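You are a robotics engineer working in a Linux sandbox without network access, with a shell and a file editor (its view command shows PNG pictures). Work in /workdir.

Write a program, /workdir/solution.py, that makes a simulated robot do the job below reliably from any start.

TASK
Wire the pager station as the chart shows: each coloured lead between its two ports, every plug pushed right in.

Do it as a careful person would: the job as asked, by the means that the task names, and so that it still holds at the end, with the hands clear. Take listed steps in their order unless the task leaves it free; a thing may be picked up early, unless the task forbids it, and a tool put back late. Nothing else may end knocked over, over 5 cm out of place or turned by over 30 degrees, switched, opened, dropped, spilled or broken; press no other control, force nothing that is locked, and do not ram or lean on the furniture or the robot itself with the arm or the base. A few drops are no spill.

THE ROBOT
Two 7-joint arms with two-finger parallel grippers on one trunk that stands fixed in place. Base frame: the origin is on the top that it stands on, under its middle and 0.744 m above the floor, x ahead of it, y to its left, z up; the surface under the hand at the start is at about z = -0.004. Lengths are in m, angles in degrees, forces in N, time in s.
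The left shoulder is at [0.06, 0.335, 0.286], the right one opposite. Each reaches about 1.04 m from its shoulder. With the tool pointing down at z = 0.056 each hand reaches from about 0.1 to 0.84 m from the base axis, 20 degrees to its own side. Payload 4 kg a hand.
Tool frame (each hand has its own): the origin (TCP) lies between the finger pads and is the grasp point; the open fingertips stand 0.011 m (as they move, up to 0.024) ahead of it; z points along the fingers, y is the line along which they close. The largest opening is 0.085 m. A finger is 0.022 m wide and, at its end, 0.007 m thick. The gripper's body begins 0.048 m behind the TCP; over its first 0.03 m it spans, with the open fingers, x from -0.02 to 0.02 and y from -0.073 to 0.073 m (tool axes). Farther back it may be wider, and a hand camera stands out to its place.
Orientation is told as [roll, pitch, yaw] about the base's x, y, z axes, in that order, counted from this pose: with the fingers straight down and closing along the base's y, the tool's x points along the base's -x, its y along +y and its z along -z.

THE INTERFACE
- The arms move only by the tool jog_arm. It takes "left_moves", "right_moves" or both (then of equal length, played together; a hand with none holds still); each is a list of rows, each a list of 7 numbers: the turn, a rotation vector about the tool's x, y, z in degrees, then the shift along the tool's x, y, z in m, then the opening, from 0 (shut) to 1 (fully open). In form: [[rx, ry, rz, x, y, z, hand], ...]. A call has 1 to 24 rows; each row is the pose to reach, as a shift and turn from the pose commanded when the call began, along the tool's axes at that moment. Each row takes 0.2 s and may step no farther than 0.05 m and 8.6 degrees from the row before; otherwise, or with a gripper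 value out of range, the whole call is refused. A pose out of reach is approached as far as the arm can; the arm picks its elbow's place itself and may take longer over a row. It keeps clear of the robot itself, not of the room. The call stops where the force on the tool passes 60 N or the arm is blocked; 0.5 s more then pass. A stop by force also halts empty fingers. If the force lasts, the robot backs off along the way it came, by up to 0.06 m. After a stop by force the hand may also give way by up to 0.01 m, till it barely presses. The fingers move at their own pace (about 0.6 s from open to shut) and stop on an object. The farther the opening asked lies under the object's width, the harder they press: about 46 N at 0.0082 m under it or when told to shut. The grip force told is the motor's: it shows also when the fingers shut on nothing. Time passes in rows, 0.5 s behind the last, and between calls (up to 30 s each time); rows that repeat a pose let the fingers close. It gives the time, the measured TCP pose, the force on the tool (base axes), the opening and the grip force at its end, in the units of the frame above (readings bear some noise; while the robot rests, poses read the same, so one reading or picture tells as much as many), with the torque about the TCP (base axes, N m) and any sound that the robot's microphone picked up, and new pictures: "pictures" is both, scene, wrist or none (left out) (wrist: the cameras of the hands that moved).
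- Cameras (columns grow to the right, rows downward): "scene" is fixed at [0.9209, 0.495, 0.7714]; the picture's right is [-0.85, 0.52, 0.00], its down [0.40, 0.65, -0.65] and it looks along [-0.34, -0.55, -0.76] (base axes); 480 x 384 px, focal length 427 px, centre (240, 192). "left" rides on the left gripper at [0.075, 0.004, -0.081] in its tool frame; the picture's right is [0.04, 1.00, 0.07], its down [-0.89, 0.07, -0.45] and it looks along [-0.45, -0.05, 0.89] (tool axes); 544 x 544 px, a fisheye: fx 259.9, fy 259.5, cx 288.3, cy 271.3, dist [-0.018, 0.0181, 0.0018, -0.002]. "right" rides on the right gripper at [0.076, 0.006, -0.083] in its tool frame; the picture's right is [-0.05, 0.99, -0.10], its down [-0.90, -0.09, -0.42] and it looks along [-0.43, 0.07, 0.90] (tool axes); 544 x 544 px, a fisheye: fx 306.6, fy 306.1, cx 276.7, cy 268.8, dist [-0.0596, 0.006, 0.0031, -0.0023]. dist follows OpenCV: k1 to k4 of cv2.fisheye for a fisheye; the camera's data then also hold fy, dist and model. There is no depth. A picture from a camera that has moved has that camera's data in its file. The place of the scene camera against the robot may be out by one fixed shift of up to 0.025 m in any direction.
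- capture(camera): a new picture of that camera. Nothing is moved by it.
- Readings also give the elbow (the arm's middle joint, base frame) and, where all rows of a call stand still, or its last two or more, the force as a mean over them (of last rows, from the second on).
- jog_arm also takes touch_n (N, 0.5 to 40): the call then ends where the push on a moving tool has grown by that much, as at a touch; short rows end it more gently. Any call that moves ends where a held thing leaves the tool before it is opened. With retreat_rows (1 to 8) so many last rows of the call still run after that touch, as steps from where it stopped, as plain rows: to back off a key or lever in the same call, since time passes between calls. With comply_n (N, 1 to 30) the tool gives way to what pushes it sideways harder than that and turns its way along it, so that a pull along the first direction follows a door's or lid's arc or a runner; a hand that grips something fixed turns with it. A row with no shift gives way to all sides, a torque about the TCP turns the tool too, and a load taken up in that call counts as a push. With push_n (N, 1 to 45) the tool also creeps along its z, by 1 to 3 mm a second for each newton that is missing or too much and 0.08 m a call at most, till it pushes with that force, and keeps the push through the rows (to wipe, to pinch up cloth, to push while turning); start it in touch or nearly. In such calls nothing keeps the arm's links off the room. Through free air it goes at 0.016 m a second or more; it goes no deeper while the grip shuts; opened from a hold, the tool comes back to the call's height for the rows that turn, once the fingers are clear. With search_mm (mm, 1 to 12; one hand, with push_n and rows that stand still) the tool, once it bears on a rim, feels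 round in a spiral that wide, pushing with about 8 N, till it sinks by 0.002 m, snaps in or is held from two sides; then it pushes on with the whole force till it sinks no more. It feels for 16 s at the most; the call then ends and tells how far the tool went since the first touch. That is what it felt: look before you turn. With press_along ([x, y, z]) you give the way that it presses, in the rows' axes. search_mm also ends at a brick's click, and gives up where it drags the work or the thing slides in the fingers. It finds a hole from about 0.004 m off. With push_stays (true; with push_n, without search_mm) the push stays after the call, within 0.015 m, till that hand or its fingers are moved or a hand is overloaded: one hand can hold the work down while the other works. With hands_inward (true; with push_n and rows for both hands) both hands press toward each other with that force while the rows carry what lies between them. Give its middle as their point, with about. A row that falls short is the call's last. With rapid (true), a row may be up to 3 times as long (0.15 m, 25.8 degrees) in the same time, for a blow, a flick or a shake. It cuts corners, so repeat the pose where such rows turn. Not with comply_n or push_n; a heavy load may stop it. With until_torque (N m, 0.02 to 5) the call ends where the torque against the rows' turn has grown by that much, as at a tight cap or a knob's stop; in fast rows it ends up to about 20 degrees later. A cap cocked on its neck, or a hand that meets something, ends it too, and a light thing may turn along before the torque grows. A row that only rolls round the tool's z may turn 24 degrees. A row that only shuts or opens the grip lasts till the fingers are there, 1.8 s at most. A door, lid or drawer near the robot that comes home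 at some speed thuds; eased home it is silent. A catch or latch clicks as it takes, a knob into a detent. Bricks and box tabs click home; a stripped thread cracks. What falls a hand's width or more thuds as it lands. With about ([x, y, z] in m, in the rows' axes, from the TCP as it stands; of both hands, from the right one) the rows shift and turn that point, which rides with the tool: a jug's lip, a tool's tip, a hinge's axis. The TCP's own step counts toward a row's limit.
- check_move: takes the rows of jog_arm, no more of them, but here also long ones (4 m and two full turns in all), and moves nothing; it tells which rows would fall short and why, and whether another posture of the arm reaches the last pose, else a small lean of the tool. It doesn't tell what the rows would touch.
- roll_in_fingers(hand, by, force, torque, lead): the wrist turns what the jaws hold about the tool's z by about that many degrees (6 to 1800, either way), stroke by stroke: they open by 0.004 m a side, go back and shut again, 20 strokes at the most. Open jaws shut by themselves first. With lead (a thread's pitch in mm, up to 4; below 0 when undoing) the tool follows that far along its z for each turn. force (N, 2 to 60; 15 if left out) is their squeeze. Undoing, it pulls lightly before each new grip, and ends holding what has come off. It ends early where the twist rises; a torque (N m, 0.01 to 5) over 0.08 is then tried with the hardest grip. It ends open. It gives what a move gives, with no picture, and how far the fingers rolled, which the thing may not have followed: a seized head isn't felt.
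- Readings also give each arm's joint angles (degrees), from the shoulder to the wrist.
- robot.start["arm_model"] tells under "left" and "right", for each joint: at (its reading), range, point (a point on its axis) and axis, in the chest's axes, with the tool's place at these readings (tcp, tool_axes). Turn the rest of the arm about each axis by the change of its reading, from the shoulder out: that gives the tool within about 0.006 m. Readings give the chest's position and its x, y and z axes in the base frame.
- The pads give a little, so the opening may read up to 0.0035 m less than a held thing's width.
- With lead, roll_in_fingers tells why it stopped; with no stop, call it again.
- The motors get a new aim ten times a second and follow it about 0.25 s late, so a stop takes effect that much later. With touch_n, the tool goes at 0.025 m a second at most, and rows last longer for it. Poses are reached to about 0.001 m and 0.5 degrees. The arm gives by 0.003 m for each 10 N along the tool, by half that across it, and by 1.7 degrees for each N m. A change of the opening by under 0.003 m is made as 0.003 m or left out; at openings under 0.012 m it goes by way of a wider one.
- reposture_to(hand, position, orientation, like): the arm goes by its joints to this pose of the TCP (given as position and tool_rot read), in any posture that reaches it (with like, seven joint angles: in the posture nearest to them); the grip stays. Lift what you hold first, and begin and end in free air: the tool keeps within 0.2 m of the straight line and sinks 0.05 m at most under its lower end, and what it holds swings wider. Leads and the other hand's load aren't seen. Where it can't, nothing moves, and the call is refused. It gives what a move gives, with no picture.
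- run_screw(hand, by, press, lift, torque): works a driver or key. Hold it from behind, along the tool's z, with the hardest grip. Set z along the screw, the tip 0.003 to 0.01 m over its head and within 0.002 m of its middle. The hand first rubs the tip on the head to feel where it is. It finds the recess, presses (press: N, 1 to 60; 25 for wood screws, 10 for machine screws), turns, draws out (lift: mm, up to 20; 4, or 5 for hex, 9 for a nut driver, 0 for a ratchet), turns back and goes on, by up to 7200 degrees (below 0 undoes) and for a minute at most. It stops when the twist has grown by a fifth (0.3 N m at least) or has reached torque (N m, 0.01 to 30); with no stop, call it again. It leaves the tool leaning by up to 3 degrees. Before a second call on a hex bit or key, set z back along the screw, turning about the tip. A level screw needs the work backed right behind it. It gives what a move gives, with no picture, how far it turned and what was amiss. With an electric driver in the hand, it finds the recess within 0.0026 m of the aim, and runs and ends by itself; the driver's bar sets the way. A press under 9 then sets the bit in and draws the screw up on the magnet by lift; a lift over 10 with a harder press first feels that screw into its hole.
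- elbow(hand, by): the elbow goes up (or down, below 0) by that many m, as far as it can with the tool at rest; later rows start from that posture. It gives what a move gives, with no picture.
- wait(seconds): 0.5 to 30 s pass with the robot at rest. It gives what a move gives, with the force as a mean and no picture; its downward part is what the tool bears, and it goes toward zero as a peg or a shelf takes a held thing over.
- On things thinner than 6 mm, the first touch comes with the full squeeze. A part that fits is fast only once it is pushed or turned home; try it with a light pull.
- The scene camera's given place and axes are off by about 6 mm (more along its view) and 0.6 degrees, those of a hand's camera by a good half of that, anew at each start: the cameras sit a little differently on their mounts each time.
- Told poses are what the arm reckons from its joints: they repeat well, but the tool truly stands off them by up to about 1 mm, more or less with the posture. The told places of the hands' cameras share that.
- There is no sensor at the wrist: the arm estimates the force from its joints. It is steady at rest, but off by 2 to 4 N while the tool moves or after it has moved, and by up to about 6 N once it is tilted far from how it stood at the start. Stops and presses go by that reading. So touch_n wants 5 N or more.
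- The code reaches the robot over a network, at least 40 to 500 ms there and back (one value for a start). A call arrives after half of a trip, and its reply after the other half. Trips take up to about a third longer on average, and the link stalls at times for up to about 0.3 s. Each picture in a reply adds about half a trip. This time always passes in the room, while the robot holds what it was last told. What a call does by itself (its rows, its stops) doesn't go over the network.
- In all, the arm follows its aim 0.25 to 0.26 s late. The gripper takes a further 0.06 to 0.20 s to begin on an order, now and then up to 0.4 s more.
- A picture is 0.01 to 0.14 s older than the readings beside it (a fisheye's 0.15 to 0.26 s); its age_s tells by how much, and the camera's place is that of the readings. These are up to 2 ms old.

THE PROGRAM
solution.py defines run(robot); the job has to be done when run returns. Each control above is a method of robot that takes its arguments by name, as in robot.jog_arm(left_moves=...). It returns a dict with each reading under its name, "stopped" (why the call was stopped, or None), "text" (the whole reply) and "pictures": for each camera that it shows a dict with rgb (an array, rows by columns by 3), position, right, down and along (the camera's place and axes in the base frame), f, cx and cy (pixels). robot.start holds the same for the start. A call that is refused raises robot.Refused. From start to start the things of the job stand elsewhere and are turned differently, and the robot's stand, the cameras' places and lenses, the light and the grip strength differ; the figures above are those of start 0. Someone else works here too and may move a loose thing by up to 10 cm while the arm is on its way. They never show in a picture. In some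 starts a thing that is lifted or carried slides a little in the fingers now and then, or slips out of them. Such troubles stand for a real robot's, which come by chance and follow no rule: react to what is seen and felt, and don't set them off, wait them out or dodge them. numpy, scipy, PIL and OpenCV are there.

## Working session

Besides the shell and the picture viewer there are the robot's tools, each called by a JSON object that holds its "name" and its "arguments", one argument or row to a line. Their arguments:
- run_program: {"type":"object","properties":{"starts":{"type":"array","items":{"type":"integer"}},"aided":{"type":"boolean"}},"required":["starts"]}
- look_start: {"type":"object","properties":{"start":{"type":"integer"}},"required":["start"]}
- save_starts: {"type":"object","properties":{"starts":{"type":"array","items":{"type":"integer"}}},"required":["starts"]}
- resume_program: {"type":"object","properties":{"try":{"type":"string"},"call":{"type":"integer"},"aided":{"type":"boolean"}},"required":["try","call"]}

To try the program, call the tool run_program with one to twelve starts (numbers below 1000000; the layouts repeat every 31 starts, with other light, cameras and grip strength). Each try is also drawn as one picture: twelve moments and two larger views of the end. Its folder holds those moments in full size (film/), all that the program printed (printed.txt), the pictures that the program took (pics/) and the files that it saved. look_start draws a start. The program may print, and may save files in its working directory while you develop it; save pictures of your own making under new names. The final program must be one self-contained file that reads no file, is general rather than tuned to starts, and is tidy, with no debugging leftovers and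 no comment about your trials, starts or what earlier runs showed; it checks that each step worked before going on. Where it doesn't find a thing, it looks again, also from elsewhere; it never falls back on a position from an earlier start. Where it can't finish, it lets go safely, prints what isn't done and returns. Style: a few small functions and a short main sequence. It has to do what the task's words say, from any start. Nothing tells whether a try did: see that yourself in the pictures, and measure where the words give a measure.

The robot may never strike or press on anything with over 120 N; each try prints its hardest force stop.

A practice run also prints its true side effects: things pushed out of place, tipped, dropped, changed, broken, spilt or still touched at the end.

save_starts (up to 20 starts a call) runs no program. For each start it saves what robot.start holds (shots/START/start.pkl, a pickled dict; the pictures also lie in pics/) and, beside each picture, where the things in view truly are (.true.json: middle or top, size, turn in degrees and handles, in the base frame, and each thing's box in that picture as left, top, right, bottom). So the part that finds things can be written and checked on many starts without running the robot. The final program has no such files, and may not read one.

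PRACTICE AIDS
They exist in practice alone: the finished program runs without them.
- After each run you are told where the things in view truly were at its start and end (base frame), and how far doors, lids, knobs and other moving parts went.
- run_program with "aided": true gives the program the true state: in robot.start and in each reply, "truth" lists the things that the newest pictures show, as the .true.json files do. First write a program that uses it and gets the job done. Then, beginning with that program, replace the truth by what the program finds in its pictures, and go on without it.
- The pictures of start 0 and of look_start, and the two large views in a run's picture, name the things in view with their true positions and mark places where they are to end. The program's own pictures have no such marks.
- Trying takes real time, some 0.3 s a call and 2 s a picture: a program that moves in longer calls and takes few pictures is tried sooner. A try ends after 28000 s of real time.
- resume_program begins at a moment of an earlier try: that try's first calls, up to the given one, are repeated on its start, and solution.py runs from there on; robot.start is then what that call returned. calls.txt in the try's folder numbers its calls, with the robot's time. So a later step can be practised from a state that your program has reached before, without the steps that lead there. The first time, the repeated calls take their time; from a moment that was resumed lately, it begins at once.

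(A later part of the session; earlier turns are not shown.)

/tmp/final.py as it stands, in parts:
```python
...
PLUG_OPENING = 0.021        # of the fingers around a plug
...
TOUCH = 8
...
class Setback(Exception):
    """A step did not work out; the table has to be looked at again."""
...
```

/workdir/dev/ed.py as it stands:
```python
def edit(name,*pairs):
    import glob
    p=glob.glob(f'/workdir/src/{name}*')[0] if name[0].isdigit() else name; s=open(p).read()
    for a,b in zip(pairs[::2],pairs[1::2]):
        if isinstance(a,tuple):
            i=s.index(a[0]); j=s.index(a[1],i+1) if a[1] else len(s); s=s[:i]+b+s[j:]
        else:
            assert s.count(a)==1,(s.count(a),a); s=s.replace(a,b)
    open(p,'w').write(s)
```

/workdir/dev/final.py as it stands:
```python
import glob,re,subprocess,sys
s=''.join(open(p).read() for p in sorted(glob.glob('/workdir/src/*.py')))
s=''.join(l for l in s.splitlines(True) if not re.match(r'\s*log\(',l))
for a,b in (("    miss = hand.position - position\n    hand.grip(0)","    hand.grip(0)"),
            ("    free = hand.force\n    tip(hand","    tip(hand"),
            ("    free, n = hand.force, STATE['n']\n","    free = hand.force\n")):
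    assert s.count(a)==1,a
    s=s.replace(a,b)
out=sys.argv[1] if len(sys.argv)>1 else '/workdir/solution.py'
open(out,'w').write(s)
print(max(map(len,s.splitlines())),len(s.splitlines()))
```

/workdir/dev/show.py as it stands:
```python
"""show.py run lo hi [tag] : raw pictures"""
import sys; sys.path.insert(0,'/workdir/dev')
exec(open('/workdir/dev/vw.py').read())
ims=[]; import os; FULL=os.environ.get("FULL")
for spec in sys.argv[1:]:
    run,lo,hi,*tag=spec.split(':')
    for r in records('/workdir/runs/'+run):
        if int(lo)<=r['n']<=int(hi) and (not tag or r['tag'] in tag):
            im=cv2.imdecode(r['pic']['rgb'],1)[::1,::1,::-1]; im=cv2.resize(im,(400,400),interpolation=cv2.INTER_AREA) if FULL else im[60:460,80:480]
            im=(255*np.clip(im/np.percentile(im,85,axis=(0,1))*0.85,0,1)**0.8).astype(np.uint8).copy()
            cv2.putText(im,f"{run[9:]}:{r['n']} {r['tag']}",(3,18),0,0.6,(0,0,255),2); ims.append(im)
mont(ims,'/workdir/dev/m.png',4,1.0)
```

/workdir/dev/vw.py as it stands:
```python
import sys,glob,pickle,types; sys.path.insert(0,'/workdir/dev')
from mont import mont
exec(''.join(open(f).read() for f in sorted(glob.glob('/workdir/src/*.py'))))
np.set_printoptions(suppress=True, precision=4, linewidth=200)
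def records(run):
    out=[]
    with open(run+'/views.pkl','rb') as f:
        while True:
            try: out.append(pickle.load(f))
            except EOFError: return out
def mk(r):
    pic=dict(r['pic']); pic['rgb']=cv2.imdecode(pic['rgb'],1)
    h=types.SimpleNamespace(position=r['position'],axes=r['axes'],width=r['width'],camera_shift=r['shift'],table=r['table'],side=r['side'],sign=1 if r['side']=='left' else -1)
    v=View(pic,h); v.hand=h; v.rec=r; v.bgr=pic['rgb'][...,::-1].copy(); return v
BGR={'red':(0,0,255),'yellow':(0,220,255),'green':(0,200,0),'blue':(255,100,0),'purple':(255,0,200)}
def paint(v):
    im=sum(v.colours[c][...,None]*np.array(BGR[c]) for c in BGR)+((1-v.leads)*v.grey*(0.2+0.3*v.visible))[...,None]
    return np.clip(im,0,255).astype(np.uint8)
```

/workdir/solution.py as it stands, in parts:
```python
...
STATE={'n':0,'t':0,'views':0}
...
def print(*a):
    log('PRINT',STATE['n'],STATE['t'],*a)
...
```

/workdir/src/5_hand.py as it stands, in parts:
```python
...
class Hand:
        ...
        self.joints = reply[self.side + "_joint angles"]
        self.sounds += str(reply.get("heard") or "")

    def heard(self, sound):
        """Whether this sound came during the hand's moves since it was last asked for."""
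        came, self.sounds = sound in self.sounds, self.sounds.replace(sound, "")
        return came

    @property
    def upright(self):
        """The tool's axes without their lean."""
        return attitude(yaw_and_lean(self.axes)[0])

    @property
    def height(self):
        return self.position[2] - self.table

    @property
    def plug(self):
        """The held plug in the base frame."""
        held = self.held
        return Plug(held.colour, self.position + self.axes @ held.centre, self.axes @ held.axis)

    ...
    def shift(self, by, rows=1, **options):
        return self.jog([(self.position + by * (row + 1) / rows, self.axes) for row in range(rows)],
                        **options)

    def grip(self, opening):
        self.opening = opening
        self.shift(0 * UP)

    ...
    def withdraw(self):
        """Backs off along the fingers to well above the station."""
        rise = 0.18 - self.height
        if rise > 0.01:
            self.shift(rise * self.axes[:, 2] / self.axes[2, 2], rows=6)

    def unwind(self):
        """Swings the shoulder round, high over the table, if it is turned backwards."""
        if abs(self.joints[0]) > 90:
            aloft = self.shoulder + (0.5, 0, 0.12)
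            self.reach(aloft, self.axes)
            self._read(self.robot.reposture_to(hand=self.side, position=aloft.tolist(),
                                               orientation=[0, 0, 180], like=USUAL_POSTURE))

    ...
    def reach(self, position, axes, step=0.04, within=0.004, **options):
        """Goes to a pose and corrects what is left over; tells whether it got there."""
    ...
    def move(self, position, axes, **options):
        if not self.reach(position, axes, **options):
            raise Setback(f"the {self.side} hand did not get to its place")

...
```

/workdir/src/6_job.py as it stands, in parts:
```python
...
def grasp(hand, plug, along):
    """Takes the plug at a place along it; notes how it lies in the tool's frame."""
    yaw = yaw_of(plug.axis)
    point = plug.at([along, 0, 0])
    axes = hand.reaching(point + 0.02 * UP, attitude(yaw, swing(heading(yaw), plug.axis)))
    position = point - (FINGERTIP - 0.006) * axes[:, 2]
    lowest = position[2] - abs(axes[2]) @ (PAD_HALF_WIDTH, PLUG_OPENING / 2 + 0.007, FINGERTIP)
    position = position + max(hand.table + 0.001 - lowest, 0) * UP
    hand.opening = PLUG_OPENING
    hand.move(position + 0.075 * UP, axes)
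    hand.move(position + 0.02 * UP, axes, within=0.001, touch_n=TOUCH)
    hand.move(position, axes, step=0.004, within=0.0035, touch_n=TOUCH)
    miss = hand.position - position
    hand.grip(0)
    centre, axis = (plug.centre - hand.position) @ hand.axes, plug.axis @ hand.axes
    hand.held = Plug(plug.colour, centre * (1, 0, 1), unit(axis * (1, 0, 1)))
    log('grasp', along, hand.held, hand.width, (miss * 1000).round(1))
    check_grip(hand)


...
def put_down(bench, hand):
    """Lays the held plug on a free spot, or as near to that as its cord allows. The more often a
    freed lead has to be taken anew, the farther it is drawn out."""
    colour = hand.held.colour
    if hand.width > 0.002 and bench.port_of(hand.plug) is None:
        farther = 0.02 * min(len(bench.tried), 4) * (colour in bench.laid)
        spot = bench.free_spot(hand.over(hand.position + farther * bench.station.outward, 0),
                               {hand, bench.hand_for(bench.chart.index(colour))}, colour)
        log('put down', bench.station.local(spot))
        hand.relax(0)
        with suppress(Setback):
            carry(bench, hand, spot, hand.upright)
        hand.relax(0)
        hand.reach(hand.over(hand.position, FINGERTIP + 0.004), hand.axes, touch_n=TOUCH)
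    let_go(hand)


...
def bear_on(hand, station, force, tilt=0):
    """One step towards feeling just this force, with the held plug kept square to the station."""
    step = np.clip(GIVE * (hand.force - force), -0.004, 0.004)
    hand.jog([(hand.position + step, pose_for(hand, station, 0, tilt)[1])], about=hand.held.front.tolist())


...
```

View /workdir/dev/m.png

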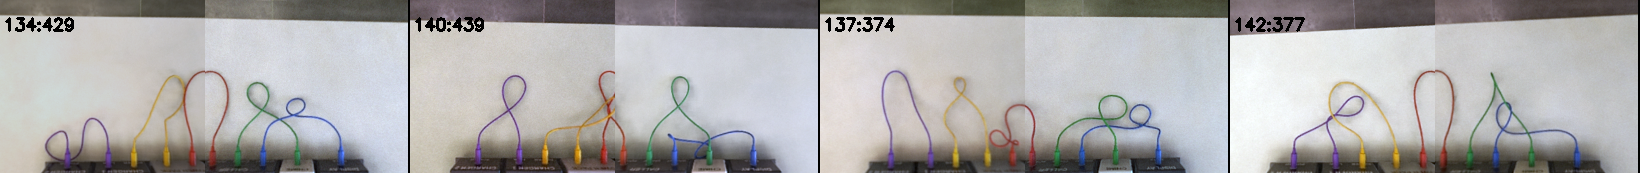

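```bash
cd /workdir && cat dev/mv.sh; dev/mv.sh runs/029_start137 225,242 230; echo; dev/mv.sh runs/028_start124 374,379 330; echo; dev/mv.sh runs/029_start140 170,181 250;  dev/mv.sh runs/029_start140 207,232 150
```

```text
#!/bin/bash
sed -n "$2p" $1/moves.txt | sed -E "s/'(press_along|about)': \[[^]]*\],?//g; s/; the commanded pose.*'(, 'heard|\])/\1/; s/the force on the tool changed by as much as was asked.*/TOUCH/; s/\{'pictures': 'wrist'\}/PIC/" | tr -s ' ' | sed -E "s,J=\[[^]]*\],,; s, t=[0-9.]+,,; s,\{ *\},," | cut -c1-${3:-260}
225 l n=1 [0.5841 0.2149 0.0808] err=[ 0. -0.1 0. ] [-0.1, -2.7, 168.2] F=[-2. 0.3 0.7] w=0.0104  PIC 
226 r n=8 [0.464 0.0275 0.1702] err=[ 1. -1.1 -0.1] [-19.8, 0.0, 168.6] F=[-0.5 3. -1.1] w=0.0  
227 r n=4 [0.4687 0.0586 0.0928] err=[-0.3 0.6 0.8] [-20.1, -0.1, 168.1] F=[-0.3 -0.4 -1. ] w=0.0  
228 r n=9 [0.4687 0.0587 0.0793] err=[ 0. 0.1 13.5] [-20.1, -0.1, 168.2] F=[-0.1 -0.5 -1.3] w=0.0  {'touch_n': 8} ["stopped in row 7 (right hand): TOUCH
229 r n=5 [0.4688 0.0588 0.079 ] err=[ 0.1 0.1 -0.3] [-21.0, 0.3, 168.4] F=[-12.1 -12.2 41.5] w=0.0  {'push_n': 42, 'push_stays': True, } 
230 l n=2 [0.5749 0.1562 0.082 ] err=[-0.1 0.1 0.4] [-0.3, -2.7, 168.2] F=[-1.8 0.6 1.7] w=0.0099  
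231 l n=3 [0.5701 0.157 0.0415] err=[-0. -0.1 -0.1] [0.4, -2.6, 168.7] F=[-2.2 0.3 0.6] w=0.0099  
232 l n=3 [0.547 0.1621 0.0425] err=[-23.1 5.1 1. ] [0.4, -0.3, 168.8] F=[-0.4 0.4 -0.2] w=0.0099  {'push_n': 23, 'search_mm': 7, } ['the left tool went since the first touch: [-0.0033, 0.001, 0.0]', 'stopped in row 3 (left hand):
233 l n=1 [0.5467 0.1619 0.0428] err=[ 3.7 -3.6 0.5] [0.1, 0.5, 168.3] F=[ 4.7 -4.2 -1.4] w=0.0099   
234 l n=1 [0.5466 0.1619 0.0428] err=[ 3.9 -0.7 0.4] [0.0, 0.5, 168.4] F=[11.1 -5. -4.4] w=0.0099   
235 l n=1 [0.5451 0.1621 0.043 ] err=[2.5 0. 1.2] [0.0, 0.3, 168.5] F=[14.3 -5.1 -3.7] w=0.0099   
236 l n=1 [0.5431 0.1626 0.0429] err=[2. 0.4 0.8] [-0.1, -0.2, 168.5] F=[16.3 -6. -3.1] w=0.0099   ['heard: snap']
237 l n=2 [0.544 0.1622 0.0419] err=[-10.2 3.4 -0.3] [-0.3, -2.3, 168.5] F=[-0.8 1.1 6.7] w=0.0099  
238 l n=1 [0.5439 0.1622 0.0418] err=[-0.1 0. -0.1] [-0.3, -2.3, 168.5] F=[-1.3 1. 1.3] w=0.0268  
239 l n=6 [0.5473 0.1611 0.1659] err=[-1.5 0.6 -4.6] [-0.3, -2.3, 168.5] F=[-1.2 1.6 0.7] w=0.0268  
240 r n=6 [0.4684 0.0555 0.0803] err=[ 7.1 30.9 -90. ] [-20.8, 0.2, 168.4] F=[1.5 0.7 0.8] w=0.0  ['stops so far: 1, the hardest at 60 N', 'stopped in row 3 (right hand): the force on the tool passed its limit at 60 N (the reading
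241 r n=10 [ 0.5187 -0.2584 0.2772] err=[ 1. 0.9 -3.3] [0.0, 3.9, 168.7] F=[ 0. -0.3 -0.7] w=0.0  ['stops so far: 1, the hardest at 60 N']
242 l n=4 [0.6028 0.1566 0.2812] err=[-0.1 -0.9 0.7] [-0.1, 3.9, 168.5] F=[-1.4 0.5 0. ] w=0.0268  ['stops so far: 1, the hardest at 60 N']

374 l n=5 [0.6094 0.2996 0.0274] err=[5.6 0.1 6.8] [-0.9, 0.1, 90.8] F=[ 0.5 0.5 -1.2] w=0.0215  {'touch_n': 8} ['stops so far: 1', "stopped in row 5 (left hand): TOUCH
375 l n=6 [0.607 0.3001 0.1762] err=[-0.1 0.3 0.8] [-1.0, 0.1, 90.8] F=[ 0.4 0.1 -0.4] w=0.0215  ['stops so far: 1']
376 r n=2 [ 0.5637 -0.2604 0.2946] err=[ 0.2 -0. -0.2] [-0.2, 4.0, -176.9] F=[ 0.8 0.7 -1.1] w=0.0853  ['stops so far: 1']
377 l n=13 [0.5358 0.2772 0.2945] err=[ 0.2 0.2 -0.3] [0.0, 4.0, -177.1] F=[-0.5 1.4 0. ] w=0.0215  ['heard: thud', 'stops so far: 1']
378 l n=1 [0.5358 0.2767 0.2946] err=[ 0. -0.5 0.1] [0.0, 4.1, -177.0] F=[-1.1 1. 0. ] w=0.0847  PIC ['stops so far: 1']
379 r n=1 [ 0.5637 -0.2604 0.2946] err=[0. 0. 0.] [-0.1, 4.0, -176.9] F=[ 0.4 0.5 -1. ] w=0.0853  PIC ['stops so far: 1']

170 r n=2 [ 0.5362 -0.0562 0.0909] err=[-0.1 -0.2 -1.3] [-0.1, -8.8, -174.1] F=[ 0. -1.1 0.7] w=0.0105  {'touch_n': 11} 
171 r n=1 [ 0.5364 -0.0563 0.0915] err=[ 0.2 -0.1 0.6] [-0.1, -8.7, -174.1] F=[-0.1 -0.8 0.4] w=0.0105  PIC 
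172 l n=6 [0.4291 0.1446 0.1765] err=[-0.4 -0.3 -0.5] [19.5, 0.4, -174.1] F=[ 0.8 -0.3 -0.2] w=0.0  
173 l n=4 [0.4321 0.1146 0.1012] err=[-0.6 -0.5 0.2] [20.6, -0.3, -174.2] F=[ 1.1 -0.7 -0.5] w=0.0  
174 l n=9 [0.4331 0.1152 0.0873] err=[ 1. 0.6 13.1] [20.6, -0.2, -174.2] F=[-0.1 -0.8 0.4] w=0.0  {'touch_n': 8} ["stopped in row 7 (left hand): TOUCH
175 l n=5 [0.4331 0.1152 0.0873] err=[0. 0. 0.] [20.9, -0.1, -174.4] F=[-8.4 3.9 42.5] w=0.0  {'push_n': 42, 'push_stays': True, } 
176 r n=2 [0.5323 0.0025 0.091 ] err=[ 0.1 0.1 -0.3] [-0.2, -8.5, -173.9] F=[ 1. -0.7 -1.6] w=0.0105  
177 r n=3 [0.5279 0.0018 0.0517] err=[ 0.7 -0.1 0.4] [0.3, -8.2, -174.0] F=[ 1.1 -0.7 -0.3] w=0.0107  
178 r n=3 [0.5278 0.0019 0.052 ] err=[-0.1 0.1 0.3] [0.3, -8.2, -174.0] F=[ 1.2 -0.6 -0.3] w=0.0  {'push_n': 23, 'search_mm': 7, } ['stopped in row 1 (right hand): the held thing left the tool]
179 r n=1 [0.5225 0. 0.0522] err=[-1.3 -0.2 0.2] [0.0, -5.9, -174.0] F=[ 0.1 0. -0.5] w=0.0   
180 r n=1 [ 0.5189 -0.0013 0.0528] err=[0.4 0.1 0.6] [0.0, -5.9, -174.0] F=[0.7 0.4 0.1] w=0.0   
181 r n=1 [ 0.5145 -0.0027 0.0527] err=[-0.4 -0.3 -0.2] [0.0, -5.9, -174.0] F=[ 0.2 0.6 -0.2] w=0.0   
207 r n=1 [ 0.4939 -0.0068 0.0541] err=[-1.3 0.3 0.2] [-0.2, -3.7, -173.9] F=[32.9 3. -0.4] w=0.0   
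208 r n=1 [ 0.4932 -0.007 0.0548] err=[-0.7 -0.4 0.7] [-0.2, -2.1, -174.0] F=[34. 3.2 -0.5] w=0.0   
209 r n=1 [ 0.4939 -0.0065 0.0541] err=[ 0.1 0.2 -0.7] [0.4, -4.0, -173.9] F=[32.5 4.2 0.1] w=0.0   
210 r n=1 [ 0.4948 -0.0065 0.0539] err=[ 1.2 -0.9 -0.3] [0.4, -5.9, -174.1] F=[32.2 4.6 -0.6] w=0.0   
211 r n=2 [ 0.4958 -0.005 0.0516] err=[-17.7 -1.7 -2.2] [0.9, -8.7, -173.7] F=[ 9.8 -1.8 5.3] w=0.0  
212 r n=1 [ 0.4945 -0.0041 0.0501] err=[-5.3 0.4 -1.5] [0.0, -6.2, -173.8] F=[ 6.7 -0.9 1.5] w=0.0   
213 r n=1 [ 0.4944 -0.0021 0.0471] err=[-3. 1. -2.2] [0.0, -6.2, -173.9] F=[3.5 0. 0.9] w=0.0   
214 r n=1 [ 0.4942 -0.001 0.0464] err=[-1.2 -0.5 0.2] [0.0, -6.4, -173.8] F=[ 2.3 -1.3 0.2] w=0.0   
215 r n=1 [0.4939 0.0007 0.0458] err=[-0.6 0.9 0.4] [0.0, -5.7, -173.8] F=[ 1.3 -1.4 0.5] w=0.0   
216 r n=1 [0.4941 0.0008 0.0449] err=[ 0.5 -0.6 0.1] [0.0, -5.7, -173.8] F=[ 1.1 -1.9 0.3] w=0.0   
217 r n=1 [0.4938 0.001 0.0441] err=[ 0.1 -0.2 0.2] [-0.4, -6.0, -174.3] F=[ 1.1 -1.6 1.1] w=0.0   
218 r n=1 [0.494 0.0021 0.0435] err=[0.6 0.5 0.2] [0.4, -5.9, -173.8] F=[ 1.4 -1.1 0.8] w=0.0   
219 r n=1 [0.494 0.0031 0.0428] err=[0.3 0.1 0.2] [0.0, -6.1, -173.8] F=[ 2.5 -1. 1.3] w=0.0   
220 r n=1 [0.4936 0.0039 0.0417] err=[-0.8 -0.2 -0.3] [0.0, -6.0, -174.3] F=[ 2.6 -0.6 1.3] w=0.0   
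221 r n=1 [0.4935 0.005 0.0407] err=[-0.6 -0.1 -0.2] [0.1, -5.9, -173.7] F=[ 1.1 -1.7 0.1] w=0.0   
222 r n=1 [0.4934 0.0057 0.0394] err=[ 0.3 0.1 -0.3] [0.0, -5.9, -174.2] F=[ 0.9 -1.1 0.4] w=0.0   
223 r n=1 [0.4934 0.0064 0.0388] err=[ 0.6 -0.2 0.4] [0.0, -5.7, -173.7] F=[ 2. -1.5 0.5] w=0.0   
224 r n=1 [0.4934 0.0071 0.0384] err=[-0.1 0. 0.6] [-0.4, -6.0, -174.2] F=[ 2.9 -1.6 1.6] w=0.0   
225 r n=1 [0.4934 0.0086 0.0357] err=[-0.6 0.9 -2. ] [0.4, -6.0, -173.7] F=[ 0.6 -0.2 0.2] w=0.0   
226 r n=2 [0.493 0.0087 0.0371] err=[ 5.1 -0.9 2.4] [0.3, -5.2, -174.0] F=[ 8.2 1. -1.6] w=0.0  
227 r n=1 [0.4929 0.0086 0.0369] err=[-0.1 -0.1 -0.2] [0.3, -5.1, -174.0] F=[ 1.4 0.9 -0.3] w=0.0267  
228 l n=6 [0.4288 0.1489 0.1591] err=[ -1.1 -0.4 -17.9] [20.2, -0.1, -174.0] F=[-0.2 -0.1 -0.4] w=0.0  
229 r n=6 [0.5017 0.0115 0.1763] err=[-3.6 0.8 -1.7] [0.2, -5.8, -174.0] F=[-0.3 0.6 0.6] w=0.0267  
230 r n=7 [ 0.6103 -0.1754 0.2965] err=[ 1.5 -0.1 -0.1] [0.1, 3.8, -173.5] F=[ 1.3 0.1 -2.2] w=0.0267  
231 l n=8 [0.5528 0.3604 0.2952] err=[ 0.7 0.4 -1.4] [0.4, 3.8, -173.9] F=[ 1.2 0.7 -0.3] w=0.0  
232 l n=1 [0.5531 0.3596 0.2953] err=[ 0.3 -0.8 0.1] [0.3, 3.8, -173.9] F=[ 1.2 0.9 -0.3] w=0.0853  PIC 
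```

```bash
cd /workdir && n=$(grep -n "stops so far" runs/028_start124/moves.txt | head -1 | cut -d: -f1); dev/mv.sh runs/028_start124 $((n-3)),$((n+2)) 330; grep -E "^filled|POP" runs/028_start124/log.txt | sed -n 5,9p; for r in runs/02[6-9]*; do grep -H "stops so far" $r/moves.txt | head -1 | sed -E "s/moves.txt//; s/ t=.*\['stops/ stops/" | cut -c6-200; done; python3 dev/show.py 028_start124:368:384 029_start134:86:112:examine
```

```text
269 r n=1 [ 0.4735 -0.2047 0.0495] err=[ 2. -0. 0.1] [-0.3, 0.5, -176.9] F=[29.5 2.2 -1.3] w=0.0104   
270 r n=1 [ 0.4735 -0.2046 0.0496] err=[2.1 0.8 0.4] [0.1, 0.6, -177.0] F=[29.8 2.3 -1.6] w=0.0104   
271 r n=1 [ 0.4734 -0.2046 0.0496] err=[1.8 0.6 0.4] [0.0, 0.7, -177.0] F=[30.4 2.2 -1.7] w=0.0104   
272 r n=1 [ 0.4739 -0.2049 0.0488] err=[ 2. 0.4 -0.4] [-0.1, -1.1, -177.1] F=[ 1.6 1.5 -1.6] w=0.0104   ['stops so far: 1', 'stopped in row 1 (right hand): the arm was blocked]
273 r n=1 [ 0.4744 -0.2049 0.0484] err=[ 4.5 1.1 -0. ] [-0.2, -2.5, -177.1] F=[ 6.4 1.8 -1.2] w=0.0104   ['stops so far: 1']
274 r n=1 [ 0.4754 -0.2049 0.048 ] err=[ 5. 0.9 -0.1] [0.0, -5.2, -177.2] F=[10.7 4.3 -1.7] w=0.0104   ['stops so far: 1']
filled [0.0, 1.0, 0.0, 1.0, 0.0, 0.0, 1.0, 1.0, 0.0, 0.0]
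filled [1.0, 0.31, 0.0, 1.0, 0.0, 0.0, 1.0, 1.0, 0.0, 0.0]
filled [1.0, 1.0, 1.0, 1.0, 0.0, 0.0, 1.0, 1.0, 0.0, 0.0]
filled [1.0, 1.0, 1.0, 1.0, 0.0, 0.0, 1.0, 1.0, 0.0, 0.0]
filled [1.0, 0.99, 1.0, 1.0, 0.97, 0.0, 1.0, 1.0, 0.0, 0.0]
028_start124/:272 stops so far: 1', 'stopped in row 1 (right hand): the arm was blocked; the commanded pose is now the measured one']
029_start137/:240 stops so far: 1, the hardest at 60 N', 'stopped in row 3 (right hand): the force on the tool passed its limit at 60 N (the readings are from after the stop); the commanded pose 
```

View /workdir/dev/m.png

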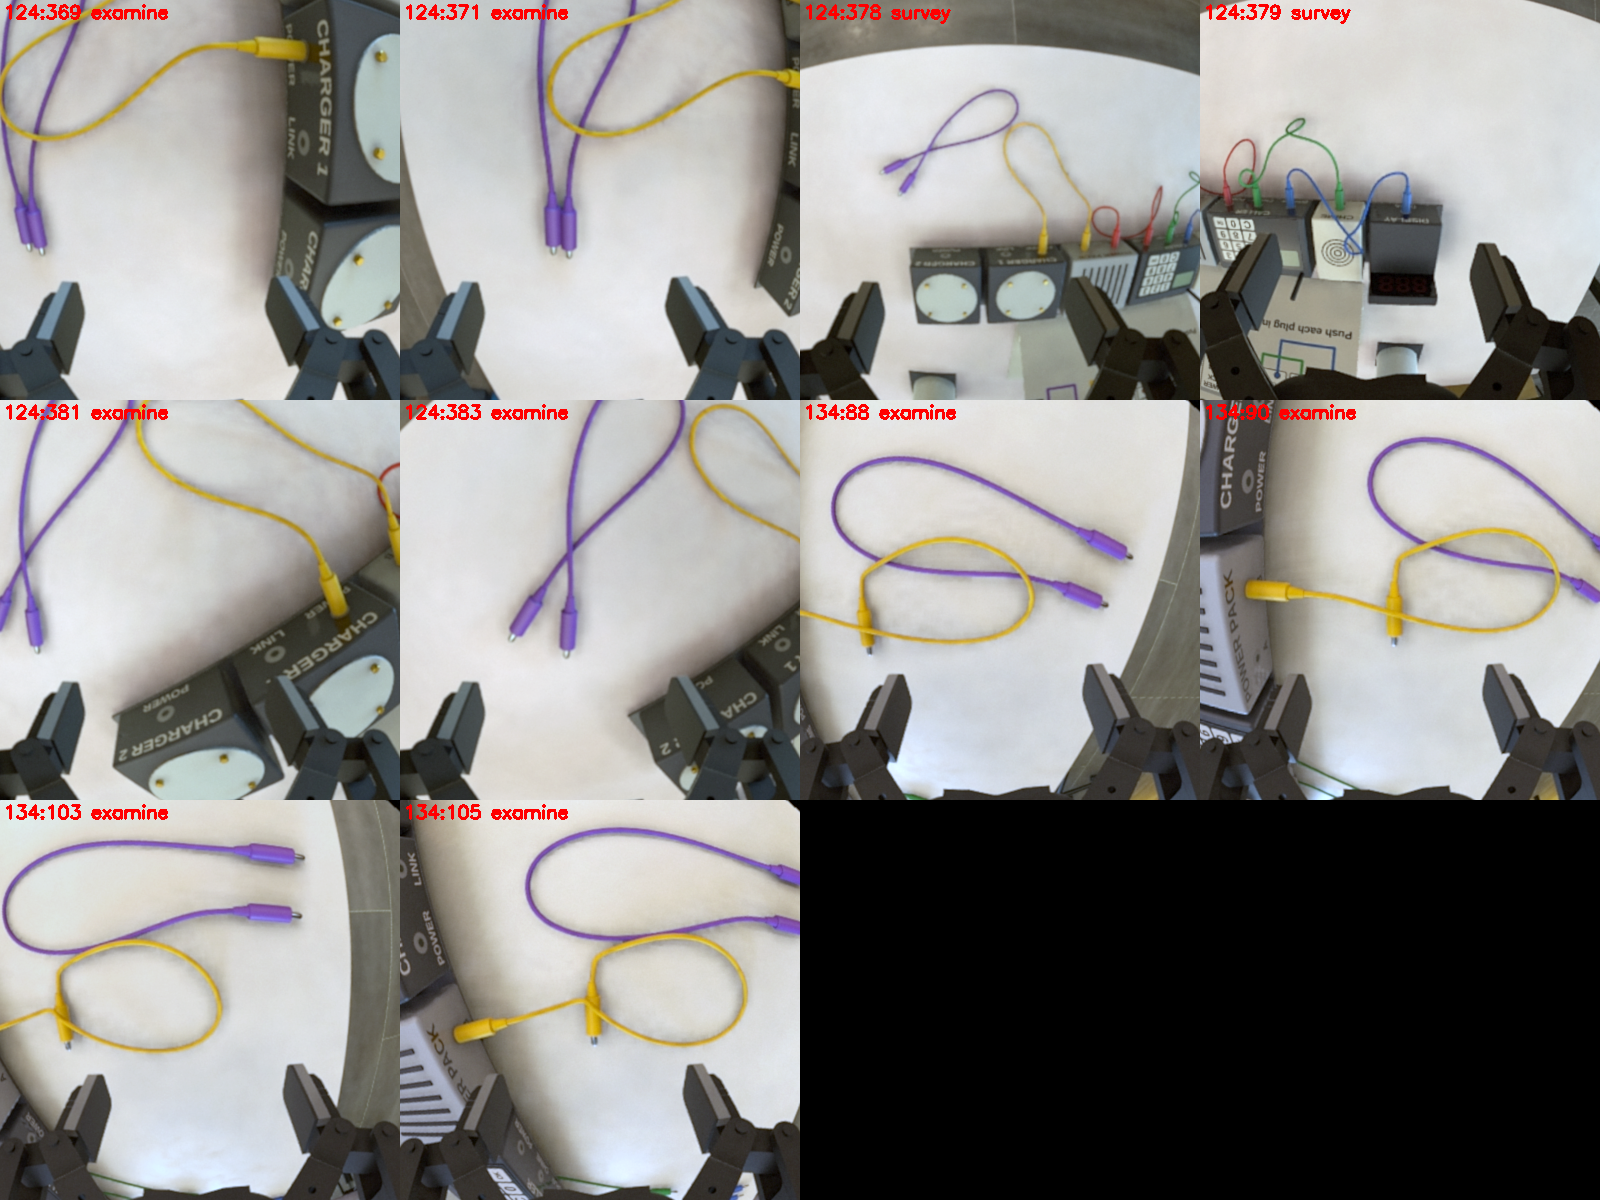

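```bash
cd /workdir/dev && python3 - <<'EOF'
from ed import edit
edit('5',('        rise = 0.18 - self.height','    def unwind'),
'''        for _ in range(3):
            if self.height < 0.15:
                self.shift((0.18 - self.height) * self.axes[:, 2] / self.axes[2, 2], rows=6)

''',
'''    @property
    def plug(self):''','''    @property
    def empty(self):
        """Whether the fingers have shut on nothing."""
        return self.width < 0.002

    @property
    def plug(self):''')
edit('6','''    hand.move(position, axes, step=0.004, within=0.0035, touch_n=TOUCH)
''','''    if not hand.reach(position, axes, step=0.004, within=0.0035, touch_n=TOUCH):
        hand.grip(2 * PLUG_OPENING)
        raise Setback(f"something lies against the {plug.colour} plug")
''',
'if hand.width > 0.002 and bench','if not hand.empty and bench',
'''kept square to the station."""
''','''kept square to the station."""
    if hand.empty:
        raise Setback(f"the {hand.held.colour} plug has slipped out of the fingers")
''')
EOF
cd ..; for r in runs/02[6-9]*; do grep -E "search_mm" $r/moves.txt | sed -E "s/.*stopped in row [0-9] \((left|right) hand\): //; s/; the commanded.*//" ; done | cut -c1-150 | sort | uniq -c | sort -rn | head; grep -h "^slide" runs/02[89]*/log.txt | awk '{print int($2+10.5)-10}' | sort -n | uniq -c | tr '\n' ';'; grep -h "^slide" runs/02[89]*/log.txt | sort -k3 -n | head -4
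```

```text
    475 it sank and bears again, or is held from two sides
      1 the held thing left the tool
      1 351 t=922.5 r n=3 [ 0.4947 -0.0755  0.0443] err=[-21.5  -1.7   0.6] [0.3, -1.7, -175.8] F=[ 8.4 -5.1 -5.3] w=0.0111 J=[ 18  47 -19  91  19  47 -41] {'
      1 346 t=920.3 r n=3 [ 0.5059 -0.0042  0.0458] err=[-20.5  -3.2  -0.7] [0.3, -1.9, -173.1] F=[ 5.5  4.1 -0.5] w=0.0108 J=[ 22  53 -25  80  23  54 -46] {'
      1 312 t=792.6 r n=3 [0.5178 0.0613 0.0488] err=[-21.7   2.    0.4] [1.0, -1.9, 178.0] F=[  7.1 -14.   -4.7] w=0.0108 J=[ 32  57 -18  66  16  61 -52] {'p
      1 307 t=798.0 r n=3 [ 0.5216 -0.0672  0.0517] err=[-22.3  -5.6  -0.2] [0.6, -2.0, -163.2] F=[13.1 -8.4  0. ] w=0.0105 J=[ 18  50 -20  84  20  52 -28] {'
      1 248 t=627.7 r n=3 [ 0.4749 -0.2046  0.0503] err=[-0.5  0.3  0.2] [-0.1, 1.0, -176.6] F=[10.7 -1.4 -0.5] w=0.0107 J=[ 12  38  -6 109   7  33 -20] {'pus
      1 214 t=498.1 r n=3 [ 0.5066 -0.0623  0.0527] err=[-22.    4.3   1.6] [1.1, -1.8, 170.3] F=[  4.4 -15.8  -7.6] w=0.0111 J=[ 19  48 -20  87  19  51 -55] 
      1 113 t=337.5 l n=3 [0.5006 0.166  0.0496] err=[-21.5  -1.3   0.1] [0.1, -1.8, -177.3] F=[5.7 2.  3.2] w=0.0105 J=[ 12  42 -12  98  11  42 -32] {'push_n
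      2 -2;     38 -1;    102 0;     74 1;     23 2;      2 3;      1 4;slide 1.0509 0.4220
slide 0.7189 0.4327
slide -0.3065 0.4604
slide -0.4376 0.4644
```

```bash
cd /workdir && python3 dev/final.py && python3 - <<'EOF'
import ast,builtins,re,collections
s=open('/workdir/solution.py').read(); t=ast.parse(s)
loads=collections.Counter(n.id for n in ast.walk(t) if isinstance(n,ast.Name) and isinstance(n.ctx,ast.Load))
attrs=collections.Counter(n.attr for n in ast.walk(t) if isinstance(n,ast.Attribute) and isinstance(n.ctx,ast.Load))
defs={n.id for n in ast.walk(t) if isinstance(n,ast.Name) and isinstance(n.ctx,ast.Store)}|{n.name for n in ast.walk(t) if isinstance(n,(ast.FunctionDef,ast.ClassDef))}|{a.arg for a in ast.walk(t) if isinstance(a,ast.arg)}|{(a.asname or a.name) for a in ast.walk(t) if isinstance(a,ast.alias)}|{'trouble'}
print('undefined',[n for n in loads if n not in defs and not hasattr(builtins,n)])
print('unused',[n for n in defs if not loads[n] and not attrs[n]])
print('unused attrs',{n.attr for n in ast.walk(t) if isinstance(n,ast.Attribute) and isinstance(n.ctx,ast.Store) and not attrs[n.attr]})
for f in ast.walk(t):
    if isinstance(f,ast.FunctionDef):
        st={n.id for n in ast.walk(f) if isinstance(n,ast.Name) and isinstance(n.ctx,ast.Store)}|{a.arg for a in f.args.args}
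        ld={n.id for n in ast.walk(f) if isinstance(n,ast.Name) and isinstance(n.ctx,ast.Load)}
        if st-ld-{'_'}: print(f.name,st-ld)
print(re.findall(r'.*(?:\blog\(|open\(|STATE|truth|pickle|imwrite).*',s))
EOF
```

```text
109 1155
undefined []
unused ['_', '__init__', 'run']
unused attrs set()
['    brightness = np.log(view.grey + 20)']
```

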